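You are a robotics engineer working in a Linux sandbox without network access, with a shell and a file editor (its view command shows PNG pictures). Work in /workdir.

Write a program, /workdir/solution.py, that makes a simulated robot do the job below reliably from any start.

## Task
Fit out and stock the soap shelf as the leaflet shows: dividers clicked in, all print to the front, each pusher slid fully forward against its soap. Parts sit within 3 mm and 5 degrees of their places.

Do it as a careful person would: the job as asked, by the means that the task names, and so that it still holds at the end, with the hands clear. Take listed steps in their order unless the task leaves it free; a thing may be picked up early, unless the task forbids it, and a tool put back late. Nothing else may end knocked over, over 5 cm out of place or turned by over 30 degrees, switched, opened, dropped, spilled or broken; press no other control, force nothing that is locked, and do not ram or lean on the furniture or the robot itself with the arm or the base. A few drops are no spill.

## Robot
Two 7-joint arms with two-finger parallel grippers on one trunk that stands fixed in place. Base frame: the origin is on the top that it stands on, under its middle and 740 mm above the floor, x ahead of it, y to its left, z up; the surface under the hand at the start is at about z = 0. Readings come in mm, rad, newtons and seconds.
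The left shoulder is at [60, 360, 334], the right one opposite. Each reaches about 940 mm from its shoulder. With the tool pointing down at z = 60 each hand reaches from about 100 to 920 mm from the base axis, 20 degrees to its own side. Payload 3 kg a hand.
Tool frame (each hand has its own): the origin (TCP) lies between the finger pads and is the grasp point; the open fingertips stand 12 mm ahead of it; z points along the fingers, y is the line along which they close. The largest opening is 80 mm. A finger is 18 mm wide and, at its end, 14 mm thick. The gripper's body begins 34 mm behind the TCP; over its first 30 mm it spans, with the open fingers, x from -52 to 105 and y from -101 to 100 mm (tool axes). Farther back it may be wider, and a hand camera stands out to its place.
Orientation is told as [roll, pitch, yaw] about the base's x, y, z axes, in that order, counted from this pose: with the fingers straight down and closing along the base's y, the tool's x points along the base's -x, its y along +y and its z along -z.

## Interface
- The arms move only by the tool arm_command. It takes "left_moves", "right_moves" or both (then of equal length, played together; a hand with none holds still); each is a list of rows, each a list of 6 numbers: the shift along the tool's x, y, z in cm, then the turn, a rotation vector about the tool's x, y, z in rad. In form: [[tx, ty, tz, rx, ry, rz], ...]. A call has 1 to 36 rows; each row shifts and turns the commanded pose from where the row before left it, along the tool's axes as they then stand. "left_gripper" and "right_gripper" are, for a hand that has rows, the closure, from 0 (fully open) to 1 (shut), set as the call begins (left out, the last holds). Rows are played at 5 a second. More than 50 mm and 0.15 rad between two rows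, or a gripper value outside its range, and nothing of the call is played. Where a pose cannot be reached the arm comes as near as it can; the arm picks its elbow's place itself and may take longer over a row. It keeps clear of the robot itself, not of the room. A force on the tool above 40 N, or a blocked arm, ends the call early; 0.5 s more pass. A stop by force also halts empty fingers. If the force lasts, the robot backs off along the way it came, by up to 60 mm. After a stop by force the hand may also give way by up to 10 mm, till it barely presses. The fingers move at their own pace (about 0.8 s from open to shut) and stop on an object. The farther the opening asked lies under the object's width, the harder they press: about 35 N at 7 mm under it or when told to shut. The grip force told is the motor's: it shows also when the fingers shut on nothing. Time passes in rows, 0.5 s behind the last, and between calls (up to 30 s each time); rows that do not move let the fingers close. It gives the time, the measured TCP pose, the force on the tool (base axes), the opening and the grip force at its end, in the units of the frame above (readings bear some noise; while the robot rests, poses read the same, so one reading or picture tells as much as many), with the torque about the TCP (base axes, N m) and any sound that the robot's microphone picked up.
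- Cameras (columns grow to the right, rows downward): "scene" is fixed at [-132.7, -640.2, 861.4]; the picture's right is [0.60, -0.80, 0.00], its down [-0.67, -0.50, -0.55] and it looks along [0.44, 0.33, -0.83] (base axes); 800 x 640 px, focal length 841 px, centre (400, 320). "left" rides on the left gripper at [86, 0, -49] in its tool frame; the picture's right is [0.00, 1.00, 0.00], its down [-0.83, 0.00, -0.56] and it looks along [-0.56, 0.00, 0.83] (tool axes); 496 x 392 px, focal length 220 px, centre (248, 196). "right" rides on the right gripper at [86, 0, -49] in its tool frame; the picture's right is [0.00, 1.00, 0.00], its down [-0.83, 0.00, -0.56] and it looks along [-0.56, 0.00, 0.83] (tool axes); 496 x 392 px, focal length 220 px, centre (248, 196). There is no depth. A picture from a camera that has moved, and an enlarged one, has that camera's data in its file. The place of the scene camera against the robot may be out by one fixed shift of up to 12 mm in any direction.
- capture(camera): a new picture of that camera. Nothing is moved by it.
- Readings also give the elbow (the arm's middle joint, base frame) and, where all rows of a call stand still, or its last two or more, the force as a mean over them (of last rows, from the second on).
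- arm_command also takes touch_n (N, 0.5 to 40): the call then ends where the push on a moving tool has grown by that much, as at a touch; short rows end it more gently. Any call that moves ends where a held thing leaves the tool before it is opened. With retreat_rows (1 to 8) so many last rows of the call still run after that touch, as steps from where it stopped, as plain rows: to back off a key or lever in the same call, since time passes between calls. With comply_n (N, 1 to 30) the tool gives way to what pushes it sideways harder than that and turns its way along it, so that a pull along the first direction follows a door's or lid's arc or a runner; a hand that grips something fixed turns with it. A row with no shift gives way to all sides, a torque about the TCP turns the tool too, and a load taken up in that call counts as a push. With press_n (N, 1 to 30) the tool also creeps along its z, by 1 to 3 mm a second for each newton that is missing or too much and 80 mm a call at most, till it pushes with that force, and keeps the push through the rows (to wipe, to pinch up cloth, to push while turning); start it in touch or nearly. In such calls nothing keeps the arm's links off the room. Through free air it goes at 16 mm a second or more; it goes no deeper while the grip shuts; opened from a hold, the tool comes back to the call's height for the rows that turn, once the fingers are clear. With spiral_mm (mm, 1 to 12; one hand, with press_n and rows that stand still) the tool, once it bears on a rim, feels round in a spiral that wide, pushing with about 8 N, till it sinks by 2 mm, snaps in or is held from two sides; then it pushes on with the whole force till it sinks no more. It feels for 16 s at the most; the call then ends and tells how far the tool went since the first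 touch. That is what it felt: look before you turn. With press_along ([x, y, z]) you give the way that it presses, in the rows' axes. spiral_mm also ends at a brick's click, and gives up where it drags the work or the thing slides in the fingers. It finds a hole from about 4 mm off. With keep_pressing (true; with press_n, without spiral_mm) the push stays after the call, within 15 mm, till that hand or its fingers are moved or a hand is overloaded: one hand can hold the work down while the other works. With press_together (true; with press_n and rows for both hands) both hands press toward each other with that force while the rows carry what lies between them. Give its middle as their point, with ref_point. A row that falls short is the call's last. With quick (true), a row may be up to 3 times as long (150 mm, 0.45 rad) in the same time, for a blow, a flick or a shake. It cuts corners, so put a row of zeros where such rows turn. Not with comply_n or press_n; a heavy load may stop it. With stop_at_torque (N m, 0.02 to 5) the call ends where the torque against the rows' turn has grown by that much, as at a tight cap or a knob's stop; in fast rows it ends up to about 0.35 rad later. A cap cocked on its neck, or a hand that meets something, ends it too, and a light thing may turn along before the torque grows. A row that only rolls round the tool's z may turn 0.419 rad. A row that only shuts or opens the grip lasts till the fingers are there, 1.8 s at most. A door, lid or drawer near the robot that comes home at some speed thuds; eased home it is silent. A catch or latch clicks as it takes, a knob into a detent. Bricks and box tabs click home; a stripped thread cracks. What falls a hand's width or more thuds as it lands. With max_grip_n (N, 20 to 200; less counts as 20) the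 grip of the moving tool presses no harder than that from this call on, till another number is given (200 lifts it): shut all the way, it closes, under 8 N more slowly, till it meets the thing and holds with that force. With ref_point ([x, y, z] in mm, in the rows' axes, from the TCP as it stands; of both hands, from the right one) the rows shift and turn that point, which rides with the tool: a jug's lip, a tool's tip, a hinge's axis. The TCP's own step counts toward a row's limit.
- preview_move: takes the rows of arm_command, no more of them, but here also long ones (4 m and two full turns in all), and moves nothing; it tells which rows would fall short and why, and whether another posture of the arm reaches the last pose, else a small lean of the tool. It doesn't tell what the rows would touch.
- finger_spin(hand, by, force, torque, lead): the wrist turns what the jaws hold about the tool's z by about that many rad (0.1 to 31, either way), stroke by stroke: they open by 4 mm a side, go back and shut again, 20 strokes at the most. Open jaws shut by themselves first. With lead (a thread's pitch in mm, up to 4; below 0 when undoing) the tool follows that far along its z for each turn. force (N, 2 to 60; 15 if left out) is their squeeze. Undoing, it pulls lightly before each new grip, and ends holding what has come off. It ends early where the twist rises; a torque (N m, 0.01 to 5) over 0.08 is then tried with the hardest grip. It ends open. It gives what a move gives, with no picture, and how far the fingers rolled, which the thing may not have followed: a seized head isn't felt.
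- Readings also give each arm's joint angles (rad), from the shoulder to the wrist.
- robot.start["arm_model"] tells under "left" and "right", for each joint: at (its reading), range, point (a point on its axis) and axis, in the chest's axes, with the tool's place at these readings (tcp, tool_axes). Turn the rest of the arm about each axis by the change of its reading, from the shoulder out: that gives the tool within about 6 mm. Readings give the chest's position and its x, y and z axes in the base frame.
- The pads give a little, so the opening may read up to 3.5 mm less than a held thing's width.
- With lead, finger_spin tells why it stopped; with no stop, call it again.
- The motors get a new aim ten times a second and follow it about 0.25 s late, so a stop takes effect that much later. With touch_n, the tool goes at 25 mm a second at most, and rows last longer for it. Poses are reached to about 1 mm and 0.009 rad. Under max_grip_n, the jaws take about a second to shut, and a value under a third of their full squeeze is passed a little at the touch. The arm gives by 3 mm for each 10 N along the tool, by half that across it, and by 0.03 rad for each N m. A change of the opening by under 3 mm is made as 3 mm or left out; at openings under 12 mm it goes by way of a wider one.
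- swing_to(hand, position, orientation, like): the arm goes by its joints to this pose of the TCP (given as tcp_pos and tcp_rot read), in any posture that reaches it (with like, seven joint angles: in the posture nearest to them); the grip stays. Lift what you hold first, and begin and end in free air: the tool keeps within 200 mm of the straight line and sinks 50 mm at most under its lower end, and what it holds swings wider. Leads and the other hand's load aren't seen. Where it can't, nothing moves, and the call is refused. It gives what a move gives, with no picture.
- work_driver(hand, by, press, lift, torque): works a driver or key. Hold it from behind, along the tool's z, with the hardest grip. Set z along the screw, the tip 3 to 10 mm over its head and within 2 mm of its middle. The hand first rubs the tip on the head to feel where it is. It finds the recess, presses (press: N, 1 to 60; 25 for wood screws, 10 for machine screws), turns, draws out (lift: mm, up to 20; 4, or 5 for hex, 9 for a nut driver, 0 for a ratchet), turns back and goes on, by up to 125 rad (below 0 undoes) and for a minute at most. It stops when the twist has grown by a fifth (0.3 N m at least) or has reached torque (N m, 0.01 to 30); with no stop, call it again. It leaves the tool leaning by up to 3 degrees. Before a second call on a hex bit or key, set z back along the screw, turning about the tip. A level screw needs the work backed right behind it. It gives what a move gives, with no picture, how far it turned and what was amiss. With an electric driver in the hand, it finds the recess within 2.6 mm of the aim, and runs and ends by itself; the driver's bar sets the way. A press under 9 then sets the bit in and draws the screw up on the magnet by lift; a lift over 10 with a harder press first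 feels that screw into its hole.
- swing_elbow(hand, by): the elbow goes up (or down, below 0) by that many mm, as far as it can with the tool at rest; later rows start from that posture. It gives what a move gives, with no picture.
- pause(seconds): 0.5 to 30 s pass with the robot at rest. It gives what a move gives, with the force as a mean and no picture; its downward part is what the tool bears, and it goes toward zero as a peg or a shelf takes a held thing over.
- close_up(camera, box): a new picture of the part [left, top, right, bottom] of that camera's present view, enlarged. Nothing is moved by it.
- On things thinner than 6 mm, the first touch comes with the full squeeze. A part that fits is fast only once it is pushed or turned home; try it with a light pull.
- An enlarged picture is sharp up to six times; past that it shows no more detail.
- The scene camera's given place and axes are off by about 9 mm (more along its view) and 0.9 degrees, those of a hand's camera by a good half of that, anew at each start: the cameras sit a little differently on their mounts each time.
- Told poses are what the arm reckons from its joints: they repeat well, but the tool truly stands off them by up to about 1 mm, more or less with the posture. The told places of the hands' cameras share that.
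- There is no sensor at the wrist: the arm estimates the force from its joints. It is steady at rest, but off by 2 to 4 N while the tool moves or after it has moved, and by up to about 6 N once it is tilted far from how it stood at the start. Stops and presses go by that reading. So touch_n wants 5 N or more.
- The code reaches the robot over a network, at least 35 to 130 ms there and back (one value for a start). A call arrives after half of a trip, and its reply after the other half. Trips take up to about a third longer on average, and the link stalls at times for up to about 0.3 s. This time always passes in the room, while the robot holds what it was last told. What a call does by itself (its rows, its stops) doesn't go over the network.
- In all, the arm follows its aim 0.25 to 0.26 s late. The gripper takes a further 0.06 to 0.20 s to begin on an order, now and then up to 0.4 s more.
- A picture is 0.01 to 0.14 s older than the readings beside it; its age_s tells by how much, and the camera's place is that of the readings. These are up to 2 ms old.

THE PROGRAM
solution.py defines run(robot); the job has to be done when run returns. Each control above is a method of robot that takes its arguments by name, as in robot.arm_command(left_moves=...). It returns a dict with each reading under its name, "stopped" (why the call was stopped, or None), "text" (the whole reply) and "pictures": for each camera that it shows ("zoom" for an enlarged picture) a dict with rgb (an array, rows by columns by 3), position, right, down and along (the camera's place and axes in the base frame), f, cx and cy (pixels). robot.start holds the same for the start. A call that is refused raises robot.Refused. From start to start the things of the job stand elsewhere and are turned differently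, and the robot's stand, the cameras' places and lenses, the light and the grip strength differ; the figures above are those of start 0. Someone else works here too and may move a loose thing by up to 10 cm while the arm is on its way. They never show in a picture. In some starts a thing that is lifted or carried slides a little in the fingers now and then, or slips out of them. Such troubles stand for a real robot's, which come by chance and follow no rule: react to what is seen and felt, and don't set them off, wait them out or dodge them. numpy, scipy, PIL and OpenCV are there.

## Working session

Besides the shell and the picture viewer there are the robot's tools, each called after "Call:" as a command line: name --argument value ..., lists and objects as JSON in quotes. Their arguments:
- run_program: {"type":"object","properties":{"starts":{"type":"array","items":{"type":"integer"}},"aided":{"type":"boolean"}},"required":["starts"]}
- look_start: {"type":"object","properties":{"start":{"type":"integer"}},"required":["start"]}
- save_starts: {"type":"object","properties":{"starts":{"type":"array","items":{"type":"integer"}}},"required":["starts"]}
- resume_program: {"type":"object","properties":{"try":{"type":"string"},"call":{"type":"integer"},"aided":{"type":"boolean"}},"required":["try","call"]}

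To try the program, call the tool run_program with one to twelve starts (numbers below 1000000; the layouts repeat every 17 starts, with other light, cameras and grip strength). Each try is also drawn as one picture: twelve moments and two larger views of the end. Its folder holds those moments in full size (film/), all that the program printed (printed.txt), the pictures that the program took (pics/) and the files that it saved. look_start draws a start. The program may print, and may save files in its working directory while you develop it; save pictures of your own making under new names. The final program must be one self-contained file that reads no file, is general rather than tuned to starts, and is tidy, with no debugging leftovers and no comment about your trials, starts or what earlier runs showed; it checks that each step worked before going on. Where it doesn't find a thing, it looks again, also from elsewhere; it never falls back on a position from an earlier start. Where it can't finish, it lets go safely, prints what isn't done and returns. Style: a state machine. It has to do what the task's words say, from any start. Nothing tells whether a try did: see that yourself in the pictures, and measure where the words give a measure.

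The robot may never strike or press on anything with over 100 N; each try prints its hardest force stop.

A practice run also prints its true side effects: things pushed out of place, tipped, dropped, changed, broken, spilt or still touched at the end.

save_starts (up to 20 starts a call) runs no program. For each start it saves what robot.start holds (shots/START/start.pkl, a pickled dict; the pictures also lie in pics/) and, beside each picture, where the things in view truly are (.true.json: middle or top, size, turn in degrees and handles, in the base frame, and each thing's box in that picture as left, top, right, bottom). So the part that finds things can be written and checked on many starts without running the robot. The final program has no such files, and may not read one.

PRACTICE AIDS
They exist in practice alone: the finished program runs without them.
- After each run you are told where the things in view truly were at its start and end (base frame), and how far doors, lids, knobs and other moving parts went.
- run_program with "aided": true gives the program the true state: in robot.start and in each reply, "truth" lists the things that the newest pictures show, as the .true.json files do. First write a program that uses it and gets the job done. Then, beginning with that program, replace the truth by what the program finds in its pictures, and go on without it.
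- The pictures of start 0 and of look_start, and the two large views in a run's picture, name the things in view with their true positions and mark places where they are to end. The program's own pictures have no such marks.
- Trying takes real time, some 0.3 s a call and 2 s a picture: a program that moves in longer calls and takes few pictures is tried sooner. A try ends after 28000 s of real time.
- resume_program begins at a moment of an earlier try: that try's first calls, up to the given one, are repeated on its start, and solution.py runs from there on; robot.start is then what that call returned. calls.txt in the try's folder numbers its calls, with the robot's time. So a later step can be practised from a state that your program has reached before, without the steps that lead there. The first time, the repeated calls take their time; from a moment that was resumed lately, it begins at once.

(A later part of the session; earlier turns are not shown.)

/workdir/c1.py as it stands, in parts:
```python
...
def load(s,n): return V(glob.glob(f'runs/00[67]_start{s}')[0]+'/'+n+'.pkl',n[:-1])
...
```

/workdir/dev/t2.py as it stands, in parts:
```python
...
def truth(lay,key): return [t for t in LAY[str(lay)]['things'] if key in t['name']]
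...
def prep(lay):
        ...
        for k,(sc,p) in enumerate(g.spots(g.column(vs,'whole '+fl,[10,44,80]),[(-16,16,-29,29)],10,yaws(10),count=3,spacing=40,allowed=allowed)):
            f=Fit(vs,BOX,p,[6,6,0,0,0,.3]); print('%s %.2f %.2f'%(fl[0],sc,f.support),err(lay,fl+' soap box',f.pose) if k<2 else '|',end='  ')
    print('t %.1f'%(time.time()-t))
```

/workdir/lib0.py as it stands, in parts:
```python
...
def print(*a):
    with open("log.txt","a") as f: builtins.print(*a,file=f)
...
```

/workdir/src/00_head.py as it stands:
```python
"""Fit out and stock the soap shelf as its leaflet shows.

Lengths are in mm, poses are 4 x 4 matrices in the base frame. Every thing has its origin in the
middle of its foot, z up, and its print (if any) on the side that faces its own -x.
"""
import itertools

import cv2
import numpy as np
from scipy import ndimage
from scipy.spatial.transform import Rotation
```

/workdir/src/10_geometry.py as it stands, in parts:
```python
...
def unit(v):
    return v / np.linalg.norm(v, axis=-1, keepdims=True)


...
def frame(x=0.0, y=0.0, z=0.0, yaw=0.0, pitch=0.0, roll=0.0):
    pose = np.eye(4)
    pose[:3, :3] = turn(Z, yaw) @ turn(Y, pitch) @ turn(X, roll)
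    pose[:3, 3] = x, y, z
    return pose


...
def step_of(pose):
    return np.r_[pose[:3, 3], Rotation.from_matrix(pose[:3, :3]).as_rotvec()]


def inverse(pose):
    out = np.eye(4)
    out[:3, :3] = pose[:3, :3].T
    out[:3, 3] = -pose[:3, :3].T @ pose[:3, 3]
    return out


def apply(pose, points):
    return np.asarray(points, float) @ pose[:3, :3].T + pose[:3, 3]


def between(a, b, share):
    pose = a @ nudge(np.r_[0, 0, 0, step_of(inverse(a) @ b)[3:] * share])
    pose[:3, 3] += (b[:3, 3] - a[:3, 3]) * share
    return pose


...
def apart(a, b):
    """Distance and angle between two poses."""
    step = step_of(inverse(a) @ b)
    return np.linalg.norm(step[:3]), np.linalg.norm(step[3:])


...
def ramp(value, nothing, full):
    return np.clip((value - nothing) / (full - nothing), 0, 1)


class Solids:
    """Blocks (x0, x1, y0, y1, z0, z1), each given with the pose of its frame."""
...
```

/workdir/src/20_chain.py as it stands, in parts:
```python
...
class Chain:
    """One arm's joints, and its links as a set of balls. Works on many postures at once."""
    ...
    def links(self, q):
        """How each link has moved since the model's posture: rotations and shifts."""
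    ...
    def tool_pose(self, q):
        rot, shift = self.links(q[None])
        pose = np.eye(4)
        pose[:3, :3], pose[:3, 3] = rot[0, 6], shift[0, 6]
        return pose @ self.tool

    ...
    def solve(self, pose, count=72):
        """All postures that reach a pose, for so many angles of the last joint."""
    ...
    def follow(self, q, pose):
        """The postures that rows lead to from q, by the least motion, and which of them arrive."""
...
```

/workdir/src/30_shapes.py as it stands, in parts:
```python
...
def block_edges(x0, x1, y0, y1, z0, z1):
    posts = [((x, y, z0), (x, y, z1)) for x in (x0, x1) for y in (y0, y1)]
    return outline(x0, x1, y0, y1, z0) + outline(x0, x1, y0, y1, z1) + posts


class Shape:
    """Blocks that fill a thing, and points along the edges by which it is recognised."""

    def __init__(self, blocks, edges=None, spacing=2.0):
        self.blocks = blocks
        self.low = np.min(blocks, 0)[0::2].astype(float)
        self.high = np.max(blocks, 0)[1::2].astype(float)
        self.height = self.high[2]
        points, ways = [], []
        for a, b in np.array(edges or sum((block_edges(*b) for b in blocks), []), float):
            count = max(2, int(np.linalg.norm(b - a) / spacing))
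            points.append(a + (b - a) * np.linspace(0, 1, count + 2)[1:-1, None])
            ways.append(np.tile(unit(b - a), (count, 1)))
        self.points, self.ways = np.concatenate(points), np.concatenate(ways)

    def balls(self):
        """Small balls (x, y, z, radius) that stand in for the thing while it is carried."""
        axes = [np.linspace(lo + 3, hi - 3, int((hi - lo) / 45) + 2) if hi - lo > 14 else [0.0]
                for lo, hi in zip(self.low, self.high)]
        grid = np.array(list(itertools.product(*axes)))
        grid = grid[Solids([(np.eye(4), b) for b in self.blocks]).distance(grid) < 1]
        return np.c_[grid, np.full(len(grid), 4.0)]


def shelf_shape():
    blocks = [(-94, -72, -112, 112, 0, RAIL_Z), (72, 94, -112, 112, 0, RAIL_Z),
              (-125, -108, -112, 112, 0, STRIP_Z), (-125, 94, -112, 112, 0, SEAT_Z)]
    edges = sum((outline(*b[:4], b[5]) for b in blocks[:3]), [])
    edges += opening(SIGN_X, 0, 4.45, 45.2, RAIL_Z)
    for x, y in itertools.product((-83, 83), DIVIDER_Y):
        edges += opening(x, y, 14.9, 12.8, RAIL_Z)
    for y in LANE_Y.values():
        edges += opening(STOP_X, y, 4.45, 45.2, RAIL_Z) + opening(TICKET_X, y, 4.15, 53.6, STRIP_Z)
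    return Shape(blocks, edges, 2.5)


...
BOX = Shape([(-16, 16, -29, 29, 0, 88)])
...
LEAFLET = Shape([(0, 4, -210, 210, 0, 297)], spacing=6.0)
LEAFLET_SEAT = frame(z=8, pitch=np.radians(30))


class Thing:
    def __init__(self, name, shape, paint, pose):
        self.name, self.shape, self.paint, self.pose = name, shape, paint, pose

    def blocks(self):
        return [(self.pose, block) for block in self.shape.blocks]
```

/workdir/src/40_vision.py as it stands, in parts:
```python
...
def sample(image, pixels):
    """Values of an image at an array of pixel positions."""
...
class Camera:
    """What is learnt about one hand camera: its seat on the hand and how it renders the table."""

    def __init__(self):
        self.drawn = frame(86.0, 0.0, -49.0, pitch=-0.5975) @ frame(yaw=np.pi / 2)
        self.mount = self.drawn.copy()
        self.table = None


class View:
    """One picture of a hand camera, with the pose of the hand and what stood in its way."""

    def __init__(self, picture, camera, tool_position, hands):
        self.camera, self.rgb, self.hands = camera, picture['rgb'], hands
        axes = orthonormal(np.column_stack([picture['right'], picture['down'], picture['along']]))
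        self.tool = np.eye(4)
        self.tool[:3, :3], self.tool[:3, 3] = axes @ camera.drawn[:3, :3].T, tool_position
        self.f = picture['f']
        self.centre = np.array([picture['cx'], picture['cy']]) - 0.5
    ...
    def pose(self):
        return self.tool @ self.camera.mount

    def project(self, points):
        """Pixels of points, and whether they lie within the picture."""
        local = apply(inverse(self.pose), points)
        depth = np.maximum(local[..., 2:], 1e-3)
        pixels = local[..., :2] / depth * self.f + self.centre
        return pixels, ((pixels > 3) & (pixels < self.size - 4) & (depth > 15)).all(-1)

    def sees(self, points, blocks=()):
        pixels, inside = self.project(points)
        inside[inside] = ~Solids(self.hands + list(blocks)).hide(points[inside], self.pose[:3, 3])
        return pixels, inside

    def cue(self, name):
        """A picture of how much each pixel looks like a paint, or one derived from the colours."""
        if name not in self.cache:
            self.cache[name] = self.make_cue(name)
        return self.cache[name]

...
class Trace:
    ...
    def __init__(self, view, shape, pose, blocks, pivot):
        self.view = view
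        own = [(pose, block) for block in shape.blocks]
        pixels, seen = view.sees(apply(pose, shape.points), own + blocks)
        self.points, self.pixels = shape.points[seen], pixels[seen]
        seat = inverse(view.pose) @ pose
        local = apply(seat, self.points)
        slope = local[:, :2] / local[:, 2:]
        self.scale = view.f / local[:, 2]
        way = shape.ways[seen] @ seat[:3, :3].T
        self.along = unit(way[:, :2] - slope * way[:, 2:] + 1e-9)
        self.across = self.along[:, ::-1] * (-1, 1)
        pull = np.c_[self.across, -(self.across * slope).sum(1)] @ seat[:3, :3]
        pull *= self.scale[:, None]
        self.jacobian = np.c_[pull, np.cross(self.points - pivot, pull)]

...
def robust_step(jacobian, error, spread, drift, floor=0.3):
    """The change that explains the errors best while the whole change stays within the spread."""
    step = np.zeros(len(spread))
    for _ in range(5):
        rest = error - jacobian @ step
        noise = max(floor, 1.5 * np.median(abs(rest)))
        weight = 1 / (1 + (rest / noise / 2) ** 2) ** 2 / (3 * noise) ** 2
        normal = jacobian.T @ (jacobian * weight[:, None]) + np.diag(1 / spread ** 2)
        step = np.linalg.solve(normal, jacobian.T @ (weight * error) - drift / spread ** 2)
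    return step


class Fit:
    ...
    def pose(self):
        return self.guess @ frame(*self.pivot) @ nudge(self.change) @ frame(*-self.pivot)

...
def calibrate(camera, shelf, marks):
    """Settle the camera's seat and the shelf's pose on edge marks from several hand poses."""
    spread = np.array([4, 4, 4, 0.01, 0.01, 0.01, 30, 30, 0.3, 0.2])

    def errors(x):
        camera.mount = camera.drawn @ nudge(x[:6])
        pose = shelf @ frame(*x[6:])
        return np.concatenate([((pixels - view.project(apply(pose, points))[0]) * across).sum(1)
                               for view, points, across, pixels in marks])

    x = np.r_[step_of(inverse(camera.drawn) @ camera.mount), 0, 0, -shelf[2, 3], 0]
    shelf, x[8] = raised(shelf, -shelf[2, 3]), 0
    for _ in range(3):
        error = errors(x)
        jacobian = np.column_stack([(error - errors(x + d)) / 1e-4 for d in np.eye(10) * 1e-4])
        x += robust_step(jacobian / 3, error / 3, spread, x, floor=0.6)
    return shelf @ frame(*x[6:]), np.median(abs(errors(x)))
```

View /workdir/v/a.png

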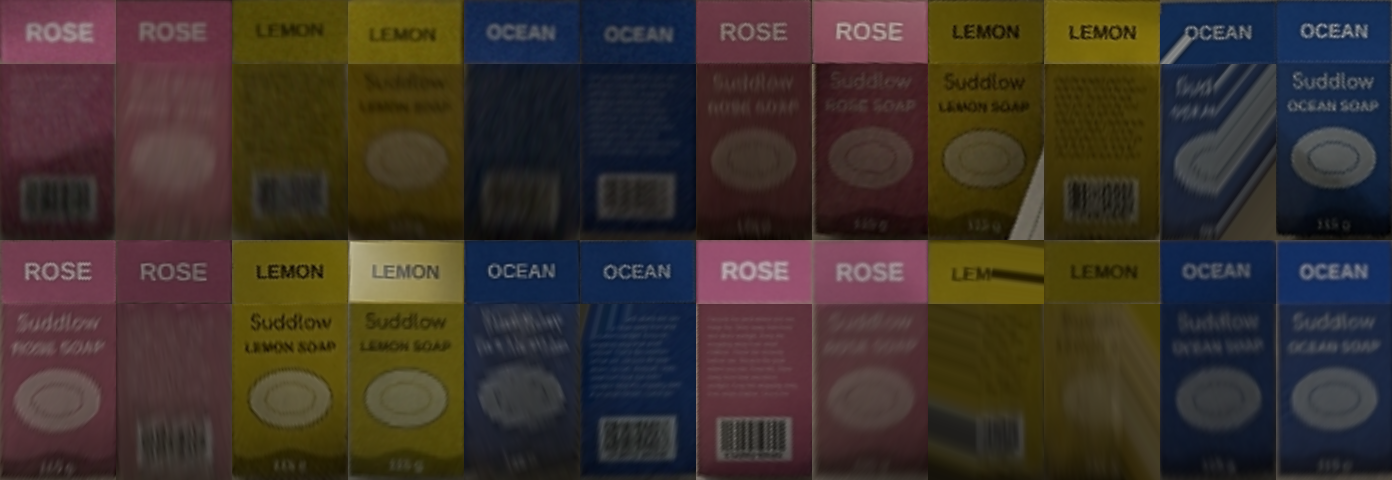

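```bash
cd /workdir/dev; cat > t4.py <<'E'
from t2 import *
def patch(views,pose,ys,zs_or_xs,kind):
    pass
def word(fl):
    ink=np.zeros((80,400),np.uint8); cv2.putText(ink,fl.upper(),(10,60),cv2.FONT_HERSHEY_DUPLEX,2,255,7)
    x,y,w,h=cv2.boundingRect(ink)
    return cv2.GaussianBlur(cv2.resize(np.float32(ink[y:y+h,x:x+w]),(68,15),interpolation=cv2.INTER_AREA),(0,0),0.9)
res=[]
for lay in range(17):
    vs,g,shelf=prep(lay)
    for t in truth(lay,'soap box'):
        fl=t['name'].split()[0]
        p=Fit(vs,BOX,frame(*t['centre'][:2],0,np.radians(t['yaw']+90)),[8,8,0,0,0,.05]).pose
        x,y=np.mgrid[9:-9:-.5,23:-23:-.5]; pts=apply(p,np.dstack([x,y,x*0+88])); W=word(fl)*(-1 if fl=='lemon' else 1)
        sc=[]
        for v in vs:
            px,ok=v.sees(pts.reshape(-1,3))
            if ok.all():
                im=sample(v.cue('soft').sum(2),px.reshape(*x.shape,2))
                sc.append([cv2.matchTemplate(im,np.ascontiguousarray(w),cv2.TM_CCOEFF_NORMED).max() for w in(W,W[::-1,::-1])])
        ev=[]
        for s in(-1,1):
            def reg(z0,z1,y0,y1):
                y,z=np.mgrid[y0:y1:2,z0:z1:2].reshape(2,-1); return apply(p,np.c_[y*0+16.2*s,y,z])
            for v in vs:
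                regs=[v.sees(r) for r in(reg(43,52,-10,10),reg(13,22,-14,14),np.r_[reg(14,60,-27,-24),reg(14,60,24,27)])]
                c=unit(v.pose[:3,3]-apply(p,(0,0,30)))@p[:3,0]*s
                if all(o.all() for _,o in regs) and c>0.15:
                    a,b,m=[np.median(sample(v.cue('tint'),px),0)[:2] for px,_ in regs]
                    ev.append((round(float(c),2),round(float(-s*(np.linalg.norm(a-m)-np.linalg.norm(b-m))),2)))
        sc=np.array(sc); res.append((fl,sc,ev))
for fl in FLAVOURS:
    d=np.concatenate([r[1] for r in res if r[0]==fl and len(r[1])]); print(fl,len(d),np.percentile(d[:,0],[0,10,50]),np.percentile(d[:,0]-d[:,1],[0,2,10,50,90]))
    e=np.array(sum([r[2] for r in res if r[0]==fl],[])); print('  faces',len(e),np.percentile(e[:,1],[0,2,10,50,90]), e[e[:,1]<0.1].tolist())
print('no face',sum(not r[2] for r in res),'no top',sum(not len(r[1]) for r in res))
E
python3 t4.py
```

```text
rose 75 [0.09 0.63 0.76] [-0.04 -0.03  0.46  0.55  0.59]
  faces 58 [-0.57  0.03  0.09  0.29  0.45] [[0.17, 0.04], [0.16, 0.09], [0.5, -0.57], [0.2, 0.08], [0.24, 0.06], [0.21, 0.03], [0.22, 0.09]]
lemon 69 [0.12 0.5  0.63] [-0.07  0.09  0.3   0.43  0.5 ]
  faces 55 [-0.52  0.07  0.2   0.5   1.03] [[0.28, -0.52], [0.2, 0.09], [0.24, 0.07]]
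ocean 73 [0.15 0.54 0.68] [0.06 0.13 0.39 0.48 0.53]
  faces 55 [-0.08 -0.04  0.04  0.32  0.52] [[0.22, -0.04], [0.71, -0.08], [0.16, 0.02], [0.26, 0.05], [0.24, 0.02], [0.22, 0.07], [0.26, -0.0], [0.25, 0.04], [0.23, 0.05], [0.16, 0.08]]
no face 14 no top 6
```

```bash
cd /workdir; python3 - <<'E'
import pickle,numpy as np
for k in range(17):
    s=pickle.load(open(f'shots/{k}/start.pkl','rb'))
    print(k,s['left_tcp_pos'],s['right_tcp_pos'],s['chest position'],np.round(s['left_joint angles'],1),np.round(s['right_joint angles'],1))
print(s.keys()); print(s['arm_model']['left']['range'],s['arm_model']['left']['at'])
E
tail -5 runs/010*/calls.txt | cut -c1-300; grep -n "swing_to\|max_grip\|touch_n" runs/010*/solution.py | cut -c1-220; python3 - <<'E'
import pickle,glob
for f in sorted(glob.glob('/workdir/runs/008_start13/a*.pkl'))[:3]:
    d=pickle.load(open(f,'rb')); print({k:(v.shape if hasattr(v,'shape') else v) for k,v in d.items() if k not in('state','truth')})
E
```

```text
0 [569.1, -94.3, 378.1] [371.0, -500.4, 327.5] [-0.2, -0.0, 334.0] [ 0.7  0.4  0.   1.4 -0.   1.3  0.7] [-0.4 -0.7  0.   2.7  0.   1.1 -0.4]
1 [547.1, 115.8, 342.3] [419.2, -371.7, 369.8] [0.0, -0.1, 333.8] [ 0.3 -0.   0.1  2.1  0.   1.1  0.5] [-0.  -0.6 -0.   2.6 -0.   1.2 -0. ]
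2 [558.2, -53.7, 366.9] [396.0, -542.5, 271.3] [-0.0, -0.0, 334.0] [ 0.6  0.3  0.1  1.6 -0.   1.3  0.7] [-0.5 -0.4  0.   2.7  0.   0.9 -0.5]
3 [484.4, -27.5, 359.2] [452.2, -475.3, 315.0] [-0.1, 0.1, 334.0] [ 0.6  0.1  0.1  1.9 -0.   1.2  0.7] [-0.3 -0.4  0.   2.5  0.   1.  -0.3]
4 [556.1, -63.4, 295.9] [369.1, -393.0, 352.3] [-0.3, -0.0, 334.2] [ 0.6  0.3  0.1  1.7 -0.   1.1  0.7] [-0.1 -0.8 -0.   2.7 -0.   1.2 -0.1]
5 [445.9, 419.5, 352.2] [555.3, -70.3, 327.6] [0.1, -0.0, 333.9] [-0.1 -0.5 -0.   2.5 -0.   1.1 -0.1] [ 0.5  0.1  0.1  2.  -0.   1.1  0.5]
6 [567.9, -103.3, 327.8] [347.3, -434.6, 332.2] [0.0, -0.0, 334.0] [ 0.7  0.4  0.   1.5 -0.   1.2  0.8] [-0.2 -0.8 -0.1  2.8 -0.   1.2 -0.2]
7 [481.5, -58.8, 373.4] [415.4, -559.1, 379.9] [-0.2, -0.1, 334.1] [ 0.7  0.1  0.   1.8 -0.   1.2  0.8] [-0.5 -0.5 -0.   2.4 -0.   1.2 -0.5]
8 [638.6, 106.0, 327.7] [498.4, -396.6, 271.4] [0.1, -0.0, 334.0] [ 0.3  0.3  0.2  1.7 -0.   1.1  0.4] [-0.1 -0.2  0.   2.5  0.   0.9 -0.1]
9 [451.8, 434.1, 317.9] [565.8, 17.8, 361.2] [0.1, -0.2, 333.9] [-0.2 -0.4  0.   2.6  0.   1.  -0.2] [ 0.6  0.2  0.1  1.7 -0.   1.2  0.7]
10 [588.7, 171.7, 323.4] [583.8, -346.9, 293.1] [0.1, -0.1, 334.1] [ 0.3  0.   0.1  2.  -0.   1.1  0.3] [ 0.  -0.   0.   2.2  0.   1.   0. ]
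11 [557.8, 52.3, 362.6] [458.0, -286.8, 372.4] [0.2, -0.1, 334.0] [ 0.5  0.1  0.1  1.9 -0.   1.2  0.6] [ 0.1 -0.5  0.1  2.4  0.   1.2  0.1]
12 [553.1, -85.1, 349.4] [324.0, -471.6, 300.2] [0.0, -0.1, 334.0] [ 0.6  0.4  0.1  1.5 -0.   1.2  0.8] [ 0.  -0.9 -0.4  2.9 -0.4  1.2 -0.1]
13 [542.8, 281.8, 336.1] [651.7, -179.1, 373.1] [-0.0, -0.1, 333.9] [ 0.1 -0.2  0.1  2.3  0.   1.1  0.2] [ 0.2  0.2  0.1  1.7 -0.   1.2  0.3]
14 [519.6, 81.4, 328.7] [513.7, -340.0, 308.8] [0.1, -0.1, 334.0] [ 0.4 -0.   0.1  2.1  0.   1.1  0.5] [ 0.  -0.3 -0.   2.4  0.   1.   0. ]
15 [495.6, 283.6, 278.0] [573.3, -248.9, 360.5] [-0.1, 0.1, 334.1] [ 0.1 -0.2  0.1  2.5  0.   0.9  0.2] [ 0.1 -0.1  0.1  2.1  0.   1.1  0.2]
16 [543.0, 422.7, 303.4] [596.6, -41.6, 286.2] [-0.1, 0.2, 334.1] [-0.1 -0.1  0.   2.3  0.   1.  -0.1] [ 0.4  0.3  0.1  1.8 -0.   1.   0.6]
dict_keys(['stopped', 'text', 'time_s', 'left_tcp_pos', 'left_tcp_rot', 'left_ft_force', 'left_wrist_torque', 'left_gripper_width', 'left_finger_force', 'left_joint angles', 'left_elbow', 'right_tcp_pos', 'right_tcp_rot', 'right_ft_force', 'right_wrist_torque', 'right_gripper_width', 'right_finger_force', 'right_joint angles', 'right_elbow', 'chest position', 'chest axes', 'pictures', 'arm_model'])
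[[-2.86234, 2.86234], [-1.72788, 1.72788], [-2.86234, 2.86234], [0.10472, 3.03687], [-2.86234, 2.86234], [-0.57596, 3.12414], [-3.64774, 2.07694]] [-0.1295, -0.14608, 0.0007, 2.31553, 0.00087, 0.9725, -0.1295]
101 156.4 s close_up
102 158.3 s arm_command
103 159.3 s arm_command
104 159.4 s capture
105 159.6 s close_up
111:            quiet(q+[0,0,zbot-ztop],R,step=2,touch_n=6); b=h.pose('right')[0]
123:    h.move('right',(272.7,-84,59),R,step=2,touch_n=6); h.move('right',h.pose('right')[0],R,grip=0.8,hold=3); h.move('right',(272.7,-84,130),R); obs('s',(272,-84,40),5)
128:    h.move('right',(328,-553,43),R,grip=1,hold=8,max_grip_n=20); print(txt(h.st),h.st['right_finger_force']); h.snap('right','c1')
134:    h.move('right',(233,-84,57),R,step=2,touch_n=6); obs('q4',(234,-84,40),5); h.move('right',h.pose('right')[0],R,grip=0.2,hold=3); h.move('right',(233,-84,130),R); obs('q5',(234,-84,40),5)
{'position': (3,), 'right': (3,), 'down': (3,), 'along': (3,), 'f': 219.9, 'cx': 248.0, 'cy': 196.0, 'age_s': 0.02, 'rgb': (392, 496, 3)}
{'position': (3,), 'right': (3,), 'down': (3,), 'along': (3,), 'f': 219.9, 'cx': 248.0, 'cy': 196.0, 'age_s': 0.029, 'rgb': (392, 496, 3)}
{'position': (3,), 'right': (3,), 'down': (3,), 'along': (3,), 'f': 219.9, 'cx': 248.0, 'cy': 196.0, 'age_s': 0.036, 'rgb': (392, 496, 3)}
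```

```bash
cd /workdir; python3 - <<'E'
s=open('src/00_head.py').read()
s=s.replace("from scipy.spatial.transform import Rotation","from scipy.sparse.csgraph import dijkstra\nfrom scipy.spatial.transform import Rotation")
open('src/00_head.py','w').write(s)

s=open('src/30_shapes.py').read()
a=s.index('class Shape:'); b=s.index('def shelf_shape')
s=s[:a]+'''def along_edges(edges, spacing):
    points, ways = [], []
    for a, b in np.array(edges, float):
        count = max(2, int(np.linalg.norm(b - a) / spacing))
        points.append(a + (b - a) * np.linspace(0, 1, count + 2)[1:-1, None])
        ways.append(np.tile(unit(b - a), (count, 1)))
    return np.concatenate(points), np.concatenate(ways)


class Shape:
    """Blocks that fill a thing, and points along the edges by which it is recognised."""

    def __init__(self, blocks, edges=None, spacing=2.0):
        self.blocks = blocks
        self.low = np.min(blocks, 0)[0::2].astype(float)
        self.high = np.max(blocks, 0)[1::2].astype(float)
        self.bounds = np.column_stack([self.low, self.high]).ravel()
        self.height = self.high[2]
        self.corners = np.array(list(itertools.product(*self.bounds.reshape(3, 2))))
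        every_edge = sum((block_edges(*block) for block in blocks), [])
        self.hull = along_edges(every_edge, 6.0)[0]
        self.points, self.ways = along_edges(edges or every_edge, spacing)

    def placed(self, pose):
        return [(pose, block) for block in self.blocks]

    def balls(self):
        """Small balls (x, y, z, radius) that stand in for the thing while it is carried."""
        axes = [np.linspace(lo + 3, hi - 3, int((hi - lo) / 45) + 2) if hi - lo > 14 else [0.0]
                for lo, hi in zip(self.low, self.high)]
        grid = np.array(list(itertools.product(*axes)))
        grid = grid[Solids(self.placed(np.eye(4))).distance(grid) < 1]
        return np.c_[grid, np.full(len(grid), 4.0)]


class Group:
    """Things that sit in the same holder, to be recognised like one shape."""

    def __init__(self, things):
        self.members = [(thing.shape, thing.seat) for thing in things]
        self.points = np.concatenate([apply(seat, s.points) for s, seat in self.members])
        self.ways = np.concatenate([s.ways @ seat[:3, :3].T for s, seat in self.members])

    def placed(self, pose):
        return sum((shape.placed(pose @ seat) for shape, seat in self.members), [])


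'''+s[b:]
a=s.index('class Thing:')
s=s[:a]+'''POST = Shape([(-46, 46, -46, 46, 0, 85), (-120, 78, -29, 29, 85, 105)])
BOOM = Shape([(-15, 15, -15, 15, 0, 420)])
ARM_BASE = Shape([(-154, 66, -88, 88, 0, 70), (-100, 58, -58, 58, 70, 140),
                  (-56, 56, -56, 56, 140, 240)])


def hand_shape(width):
    blocks = [(-21, 21, -101, 101, -58, -34), (-32, 32, -101, 101, -100, -58),
              (-52, -28, -17, 17, -86, -47), (75, 112, -24, 24, -88, -45),
              (30, 76, -14, 14, -88, -62)]
    for side in (1, -1):
        blocks.append((-9, 9, *sorted(side * (width / 2 + np.array([0, 14]))), -12, 12))
        blocks.append((-12, 12, *sorted(side * (width / 2 + np.array([3, 26]))), -34, -12))
    return Shape(blocks, spacing=50.0)


def hand_balls(width):
    balls = [(0, y, -66, 32) for y in (-72, -36, 0, 36, 72)]
    balls += [(91, 0, -67, 31), (52, 0, -75, 22), (-36, 0, -66, 24), (-15, -60, -135, 28)]
    for side in (1, -1):
        balls += [(0, side * (width / 2 + 7), 1, 13), (0, side * (width / 2 + 14), -22, 16)]
    return np.array(balls, float)


class Thing:
    """Something with a shape. It sits on the table, or in a host: a holder, the shelf or a hand."""

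    def __init__(self, name, shape, seat, host=None, flavour=None):
        self.name, self.shape, self.flavour = name, shape, flavour
        self.seat, self.host = seat, host

    @property
    def pose(self):
        return self.seat if self.host is None else self.host.pose @ self.seat

    def put(self, pose, host):
        self.seat, self.host = pose if host is None else inverse(host.pose) @ pose, host


def blocks_of(things):
    return sum((thing.shape.placed(thing.pose) for thing in things), [])
'''
s=s.replace("LEAFLET_SEAT = frame(z=8, pitch=np.radians(30))\n\n\nPOST","LEAFLET_SEAT = frame(z=8, pitch=np.radians(30))\nPOST")
open('src/30_shapes.py','w').write(s)

s=open('src/40_vision.py').read()
s=s.replace("""        own = [(pose, block) for block in shape.blocks]
        pixels, seen = view.sees(apply(pose, shape.points), own + blocks)""","""        pixels, seen = view.sees(apply(pose, shape.points), shape.placed(pose) + blocks)""")
s=s.replace('''    def __init__(self):
        self.drawn =''','''    def __init__(self, picture):
        self.f, self.size = picture['f'], np.array(picture['rgb'].shape[1::-1])
        self.drawn =''')
s=s.replace('''        self.table = None

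''','''        self.table = None

    def window(self, tool, points):
        """The smallest part of the present view, in its own proportions, that holds the points."""
        local = apply(inverse(tool @ self.mount), points)
        pixels = local[:, :2] / np.maximum(local[:, 2:], 1) * self.f + self.size / 2
        low, high = (np.clip(p, 0, self.size) for p in (pixels.min(0) - 8, pixels.max(0) + 8))
        half = self.size / 2 * np.clip(((high - low) / self.size).max(), 1 / 6, 1)
        middle = np.clip((low + high) / 2, half, self.size - half)
        return [int(round(p)) for p in (*(middle - half), *(middle + half))]

''')
s+='''

def read_top(views, pose, flavour, blocks):
    """How well a box's top shows the flavour's name: as it stands, and turned half round."""
    ink = np.zeros((80, 400), np.uint8)
    cv2.putText(ink, flavour.upper(), (10, 60), cv2.FONT_HERSHEY_DUPLEX, 2, 255, 7)
    left, top, width, height = cv2.boundingRect(ink)
    word = np.float32(ink[top:top + height, left:left + width]) * (-1 if flavour == 'lemon' else 1)
    word = cv2.GaussianBlur(cv2.resize(word, (68, 15), interpolation=cv2.INTER_AREA), (0, 0), 0.9)
    x, y = np.mgrid[9:-9:-0.5, 23:-23:-0.5]
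    points = apply(pose, np.dstack([x, y, np.full(x.shape, BOX.height)]))
    scores = [(0.0, 0.0)]
    for view in views:
        if view.sees(points[::5, ::5].reshape(-1, 3), blocks)[1].mean() > 0.8:
            lid = sample(view.cue('soft').sum(2), view.project(points)[0])
            scores.append([cv2.matchTemplate(lid, w, cv2.TM_CCOEFF_NORMED).max()
                           for w in (word, word[::-1, ::-1].copy())])
    return np.max(scores, 0)
'''
open('src/40_vision.py','w').write(s)
E
cat > src/50_arms.py <<'E'


# -------------------------------------------------------------------------------------- arms

SAFE_Z = 125.0                     # hands and loads travel with their lowest point above this
STILL = [0.0] * 6


class Trouble(Exception):
    """A step did not go as it should."""


class Space:
    """How much room the postures of one arm leave to the things and to the robot itself."""

    def __init__(self, arm, things, on_tool):
        self.chain, self.on_tool = arm.chain, on_tool
        self.solids = Solids([(t.pose, block) for t in things
                              for block in (t.shape.blocks if t.host is None else [t.shape.bounds])])
        centres, self.other_radii = arm.other.chain.balls(arm.other.q[None], arm.other.balls())
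        self.other_centres = centres[0]
        link = np.r_[self.chain.ball_link, np.full(len(on_tool), 7)]
        self.pairs = np.nonzero((link[:, None] >= 5) & (link <= 1)
                                | (link[:, None] == 7) & (link <= 3))
        self.swinging = np.arange(len(link)) >= 4
        self.above_hand = self.swinging & (link < 7)

    def room(self, q, floor=0.0, hand=True):
        """The least gap of each posture. Without hand, the hand may come close to the things."""
        centres, radii = self.chain.balls(q, self.on_tool)
        judged = self.swinging if hand else self.above_hand
        things = np.minimum(self.solids.distance(centres[:, judged]), centres[:, judged, 2] - floor)
        other = np.linalg.norm(centres[:, :, None] - self.other_centres, axis=3) - self.other_radii
        a, b = self.pairs
        own = np.linalg.norm(centres[:, a] - centres[:, b], axis=2) - radii[a] - radii[b]
        return np.min([(things - radii[judged]).min(1), (other.min(2) - radii).min(1) - 10,
                       own.min(1) + 5], 0)

    def lowest(self, q):
        centres, radii = self.chain.balls(q, self.on_tool)
        return (centres[..., 2] - radii).min(1)

    def postures(self, path):
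        """Postures at the end of a path of tool poses that rows can follow, and their costs."""
        q = self.chain.solve(path[0])
        cost = np.zeros(len(q))
        for pose in path:
            if len(q):
                before = q
                q, arrived = self.chain.follow(q, pose)
                slack, swing = self.chain.slack(q).min(1), abs(q - before).max(1)
                room = self.room(q, hand=pose is path[-1])
                cost = np.maximum(cost, 3 * ramp(slack, 0.35, 0.05) + 3 * ramp(room, 40, 0)
                                  + 3 * ramp(swing, 0.08, 0.25))
                good = arrived & (slack > 0.06) & (room > 5) & (swing < 0.25)
                q, cost = q[good], cost[good]
        return q, cost + 0.25 * abs(q[:, 4]) + 0.2 * abs(q[:, 2])

    def route(self, start, goal, refused):
        """Postures to swing through, by the shortest free way among random stepping stones."""
        ends = np.array([start, goal])
        floor = min(SAFE_Z - 25, self.lowest(ends).min() - 20)
        at_ends = self.room(ends, floor) - 2

        def free(q):
            away = abs(q[:, None] - ends).max(2)
            return self.room(q, floor) > np.minimum(25, (at_ends + 40 * away).min(1))

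        def passable(a, b):
            line = np.linspace(a, b, int(abs(b - a).max() / 0.03) + 2)
            banned = any(abs(line - q).max(1).min() < 0.15 for q in refused)
            return not banned and free(line[::6]).all() and free(line).all()

        random, stones, known = np.random.default_rng(len(refused)), ends, {}
        for spread in (0.15, 0.3, 0.5, 0.8, 1.2, 0.4):
            new = start + (goal - start) * np.clip(random.uniform(-0.2, 1.2, (120, 1)), 0, 1)
            new = new + random.normal(0, spread, new.shape)
            new = new[self.chain.slack(new).min(1) > 0.08]
            stones = np.r_[stones, new[free(new)][:35]]
            length = np.linalg.norm(stones[:, None] - stones, axis=2) + 0.05
            for edge in (edge for edge, passes in known.items() if not passes):
                length[edge] = length[edge[::-1]] = 0
            for _ in range(150):
                total, after = dijkstra(length, indices=1, return_predecessors=True)
                if not np.isfinite(total[0]):
                    break
                way = [0]
                while way[-1] != 1:
                    edge = (way[-1], after[way[-1]])
                    if edge not in known:
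                        known[edge] = passable(*stones[list(edge)])
                    if not known[edge]:
                        length[edge] = length[edge[::-1]] = 0
                        break
                    way.append(edge[1])
                else:
                    return stones[way]
        return None


class Arm:
    """One arm with its hand and camera: its last readings and its plain moves."""

    def __init__(self, robot, side):
        self.robot, self.side = robot, side
        self.chain, self.camera = Chain(robot.start, side), Camera(robot.start['pictures'][side])
        self.other = self.load = None
        self.read(robot.start)

    def read(self, reply):
        self.q = np.array(reply[self.side + '_joint angles'], float)
        self.width = reply[self.side + '_gripper_width']
        self.force = np.array(reply[self.side + '_ft_force'], float)
        roll, pitch, yaw = reply[self.side + '_tcp_rot']
        self.pose = frame(*reply[self.side + '_tcp_pos'], yaw, pitch, roll) @ FINGERS_DOWN

    def heed(self, reply):
        self.read(reply)
        self.other.read(reply)
        self.told = reply['text']
        DEV.reply(self, reply)  # dev
        return reply['stopped']

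    def balls(self, width=None, shape=None, seat=None):
        """The hand and what it holds as balls in the tool frame: as now, or as planned."""
        if width is None:
            width = self.width
            shape, seat = (self.load.shape, self.load.seat) if self.load else (None, None)
        if shape is None:
            return hand_balls(width)
        held = shape.balls()
        return np.r_[hand_balls(width), np.c_[apply(seat, held[:, :3]), held[:, 3]]]

    def command(self, rows, **options):
        return self.heed(self.robot.arm_command(**{self.side + '_moves': rows}, **options))

    def glide(self, target, pace=30.0, **options):
        """Move the tool straight to a pose, by so many mm a row. Tells why it stopped, if so."""
        distance, angle = apart(self.pose, target)
        count = min(34, int(max(distance / pace, angle / 0.1)) + 1)
        poses = [between(self.pose, target, k / count) for k in range(count + 1)]
        rows = [step_of(inverse(a) @ b) * (0.1, 0.1, 0.1, 1, 1, 1)
                for a, b in zip(poses, poses[1:])]
        stopped = self.command([row.tolist() for row in rows] + [STILL] * 2, **options)
        DEV.glide(self, target, stopped, options)  # dev
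        return stopped

    def jaws(self, width, force=200):
        closure = float(np.clip(1 - width / 80, 0, 1))
        self.command([STILL] * 7, max_grip_n=force, **{self.side + '_gripper': closure})

    def swing(self, q, pose):
        angles = Rotation.from_matrix((pose @ FINGERS_DOWN)[:3, :3]).as_euler('xyz')
        stopped = self.heed(self.robot.swing_to(hand=self.side, position=pose[:3, 3].tolist(),
                                                orientation=angles.tolist(), like=q.tolist()))
        DEV.swing(self, q, pose, stopped)  # dev
        if stopped:
            raise Trouble(f'the {self.side} arm was stopped on its way')

    def travel(self, things, goal, pose):
        """Swing to a posture, round the things, in hops short enough to keep to the route."""
        space, refused = Space(self, things, self.balls()), []
        for _ in range(6):
            way = space.route(self.q, goal, refused)
            if way is None:
                return False
            hops = [q for a, b in zip(way, way[1:])
                    for q in np.linspace(a, b, int(abs(b - a).max() / 0.9) + 2)[1:]]
            for q in hops:
                halfway = (self.q + q) / 2
                try:
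                    self.swing(q, pose if q is hops[-1] else self.chain.tool_pose(q))
                except self.robot.Refused as why:
                    DEV.log('refused', why, self.q, q)  # dev
                    refused.append(halfway)
                    break
                if abs(self.q - q).max() > 0.2:
                    break
            else:
                return True
        return False

    def look(self, points=None, box=None):
        """A picture of the hand's camera: whole, or enlarged to some points or a box."""
        if points is not None:
            box = self.camera.window(self.pose, points)
        if box is None or box[2] - box[0] > 0.9 * self.camera.size[0]:
            picture = self.robot.capture(camera=self.side)['pictures'][self.side]
        else:
            picture = self.robot.close_up(camera=self.side, box=box)['pictures']['zoom']
        hands = sum((hand_shape(arm.width).placed(arm.pose) for arm in (self, self.other)), [])
        own_camera = slice(3, 5)
        del hands[own_camera]
        return View(picture, self.camera, self.pose[:3, 3], hands)

    def look_widely(self):
        """The whole view, as four enlarged pictures that overlap a little."""
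        width, height = self.camera.size
        w, h = int(0.53 * width), int(0.53 * height)
        return [self.look(box=[int(x), int(y), int(x + w), int(y + h)])
                for x in (0, width - w) for y in (0, height - h)]
E
sed -i 's/        for _ in range(3):\n            rot, shift = self.links(q)/X/' src/20_chain.py
python3 - <<'E'
s=open('/workdir/src/20_chain.py').read()
s=s.replace("""        for _ in range(3):
            rot, shift = self.links(q)
            tip""","""        for _ in range(5):
            rot, shift = self.links(q)
            tip""")
open('/workdir/src/20_chain.py','w').write(s)
E
```

```text
(no output)
```

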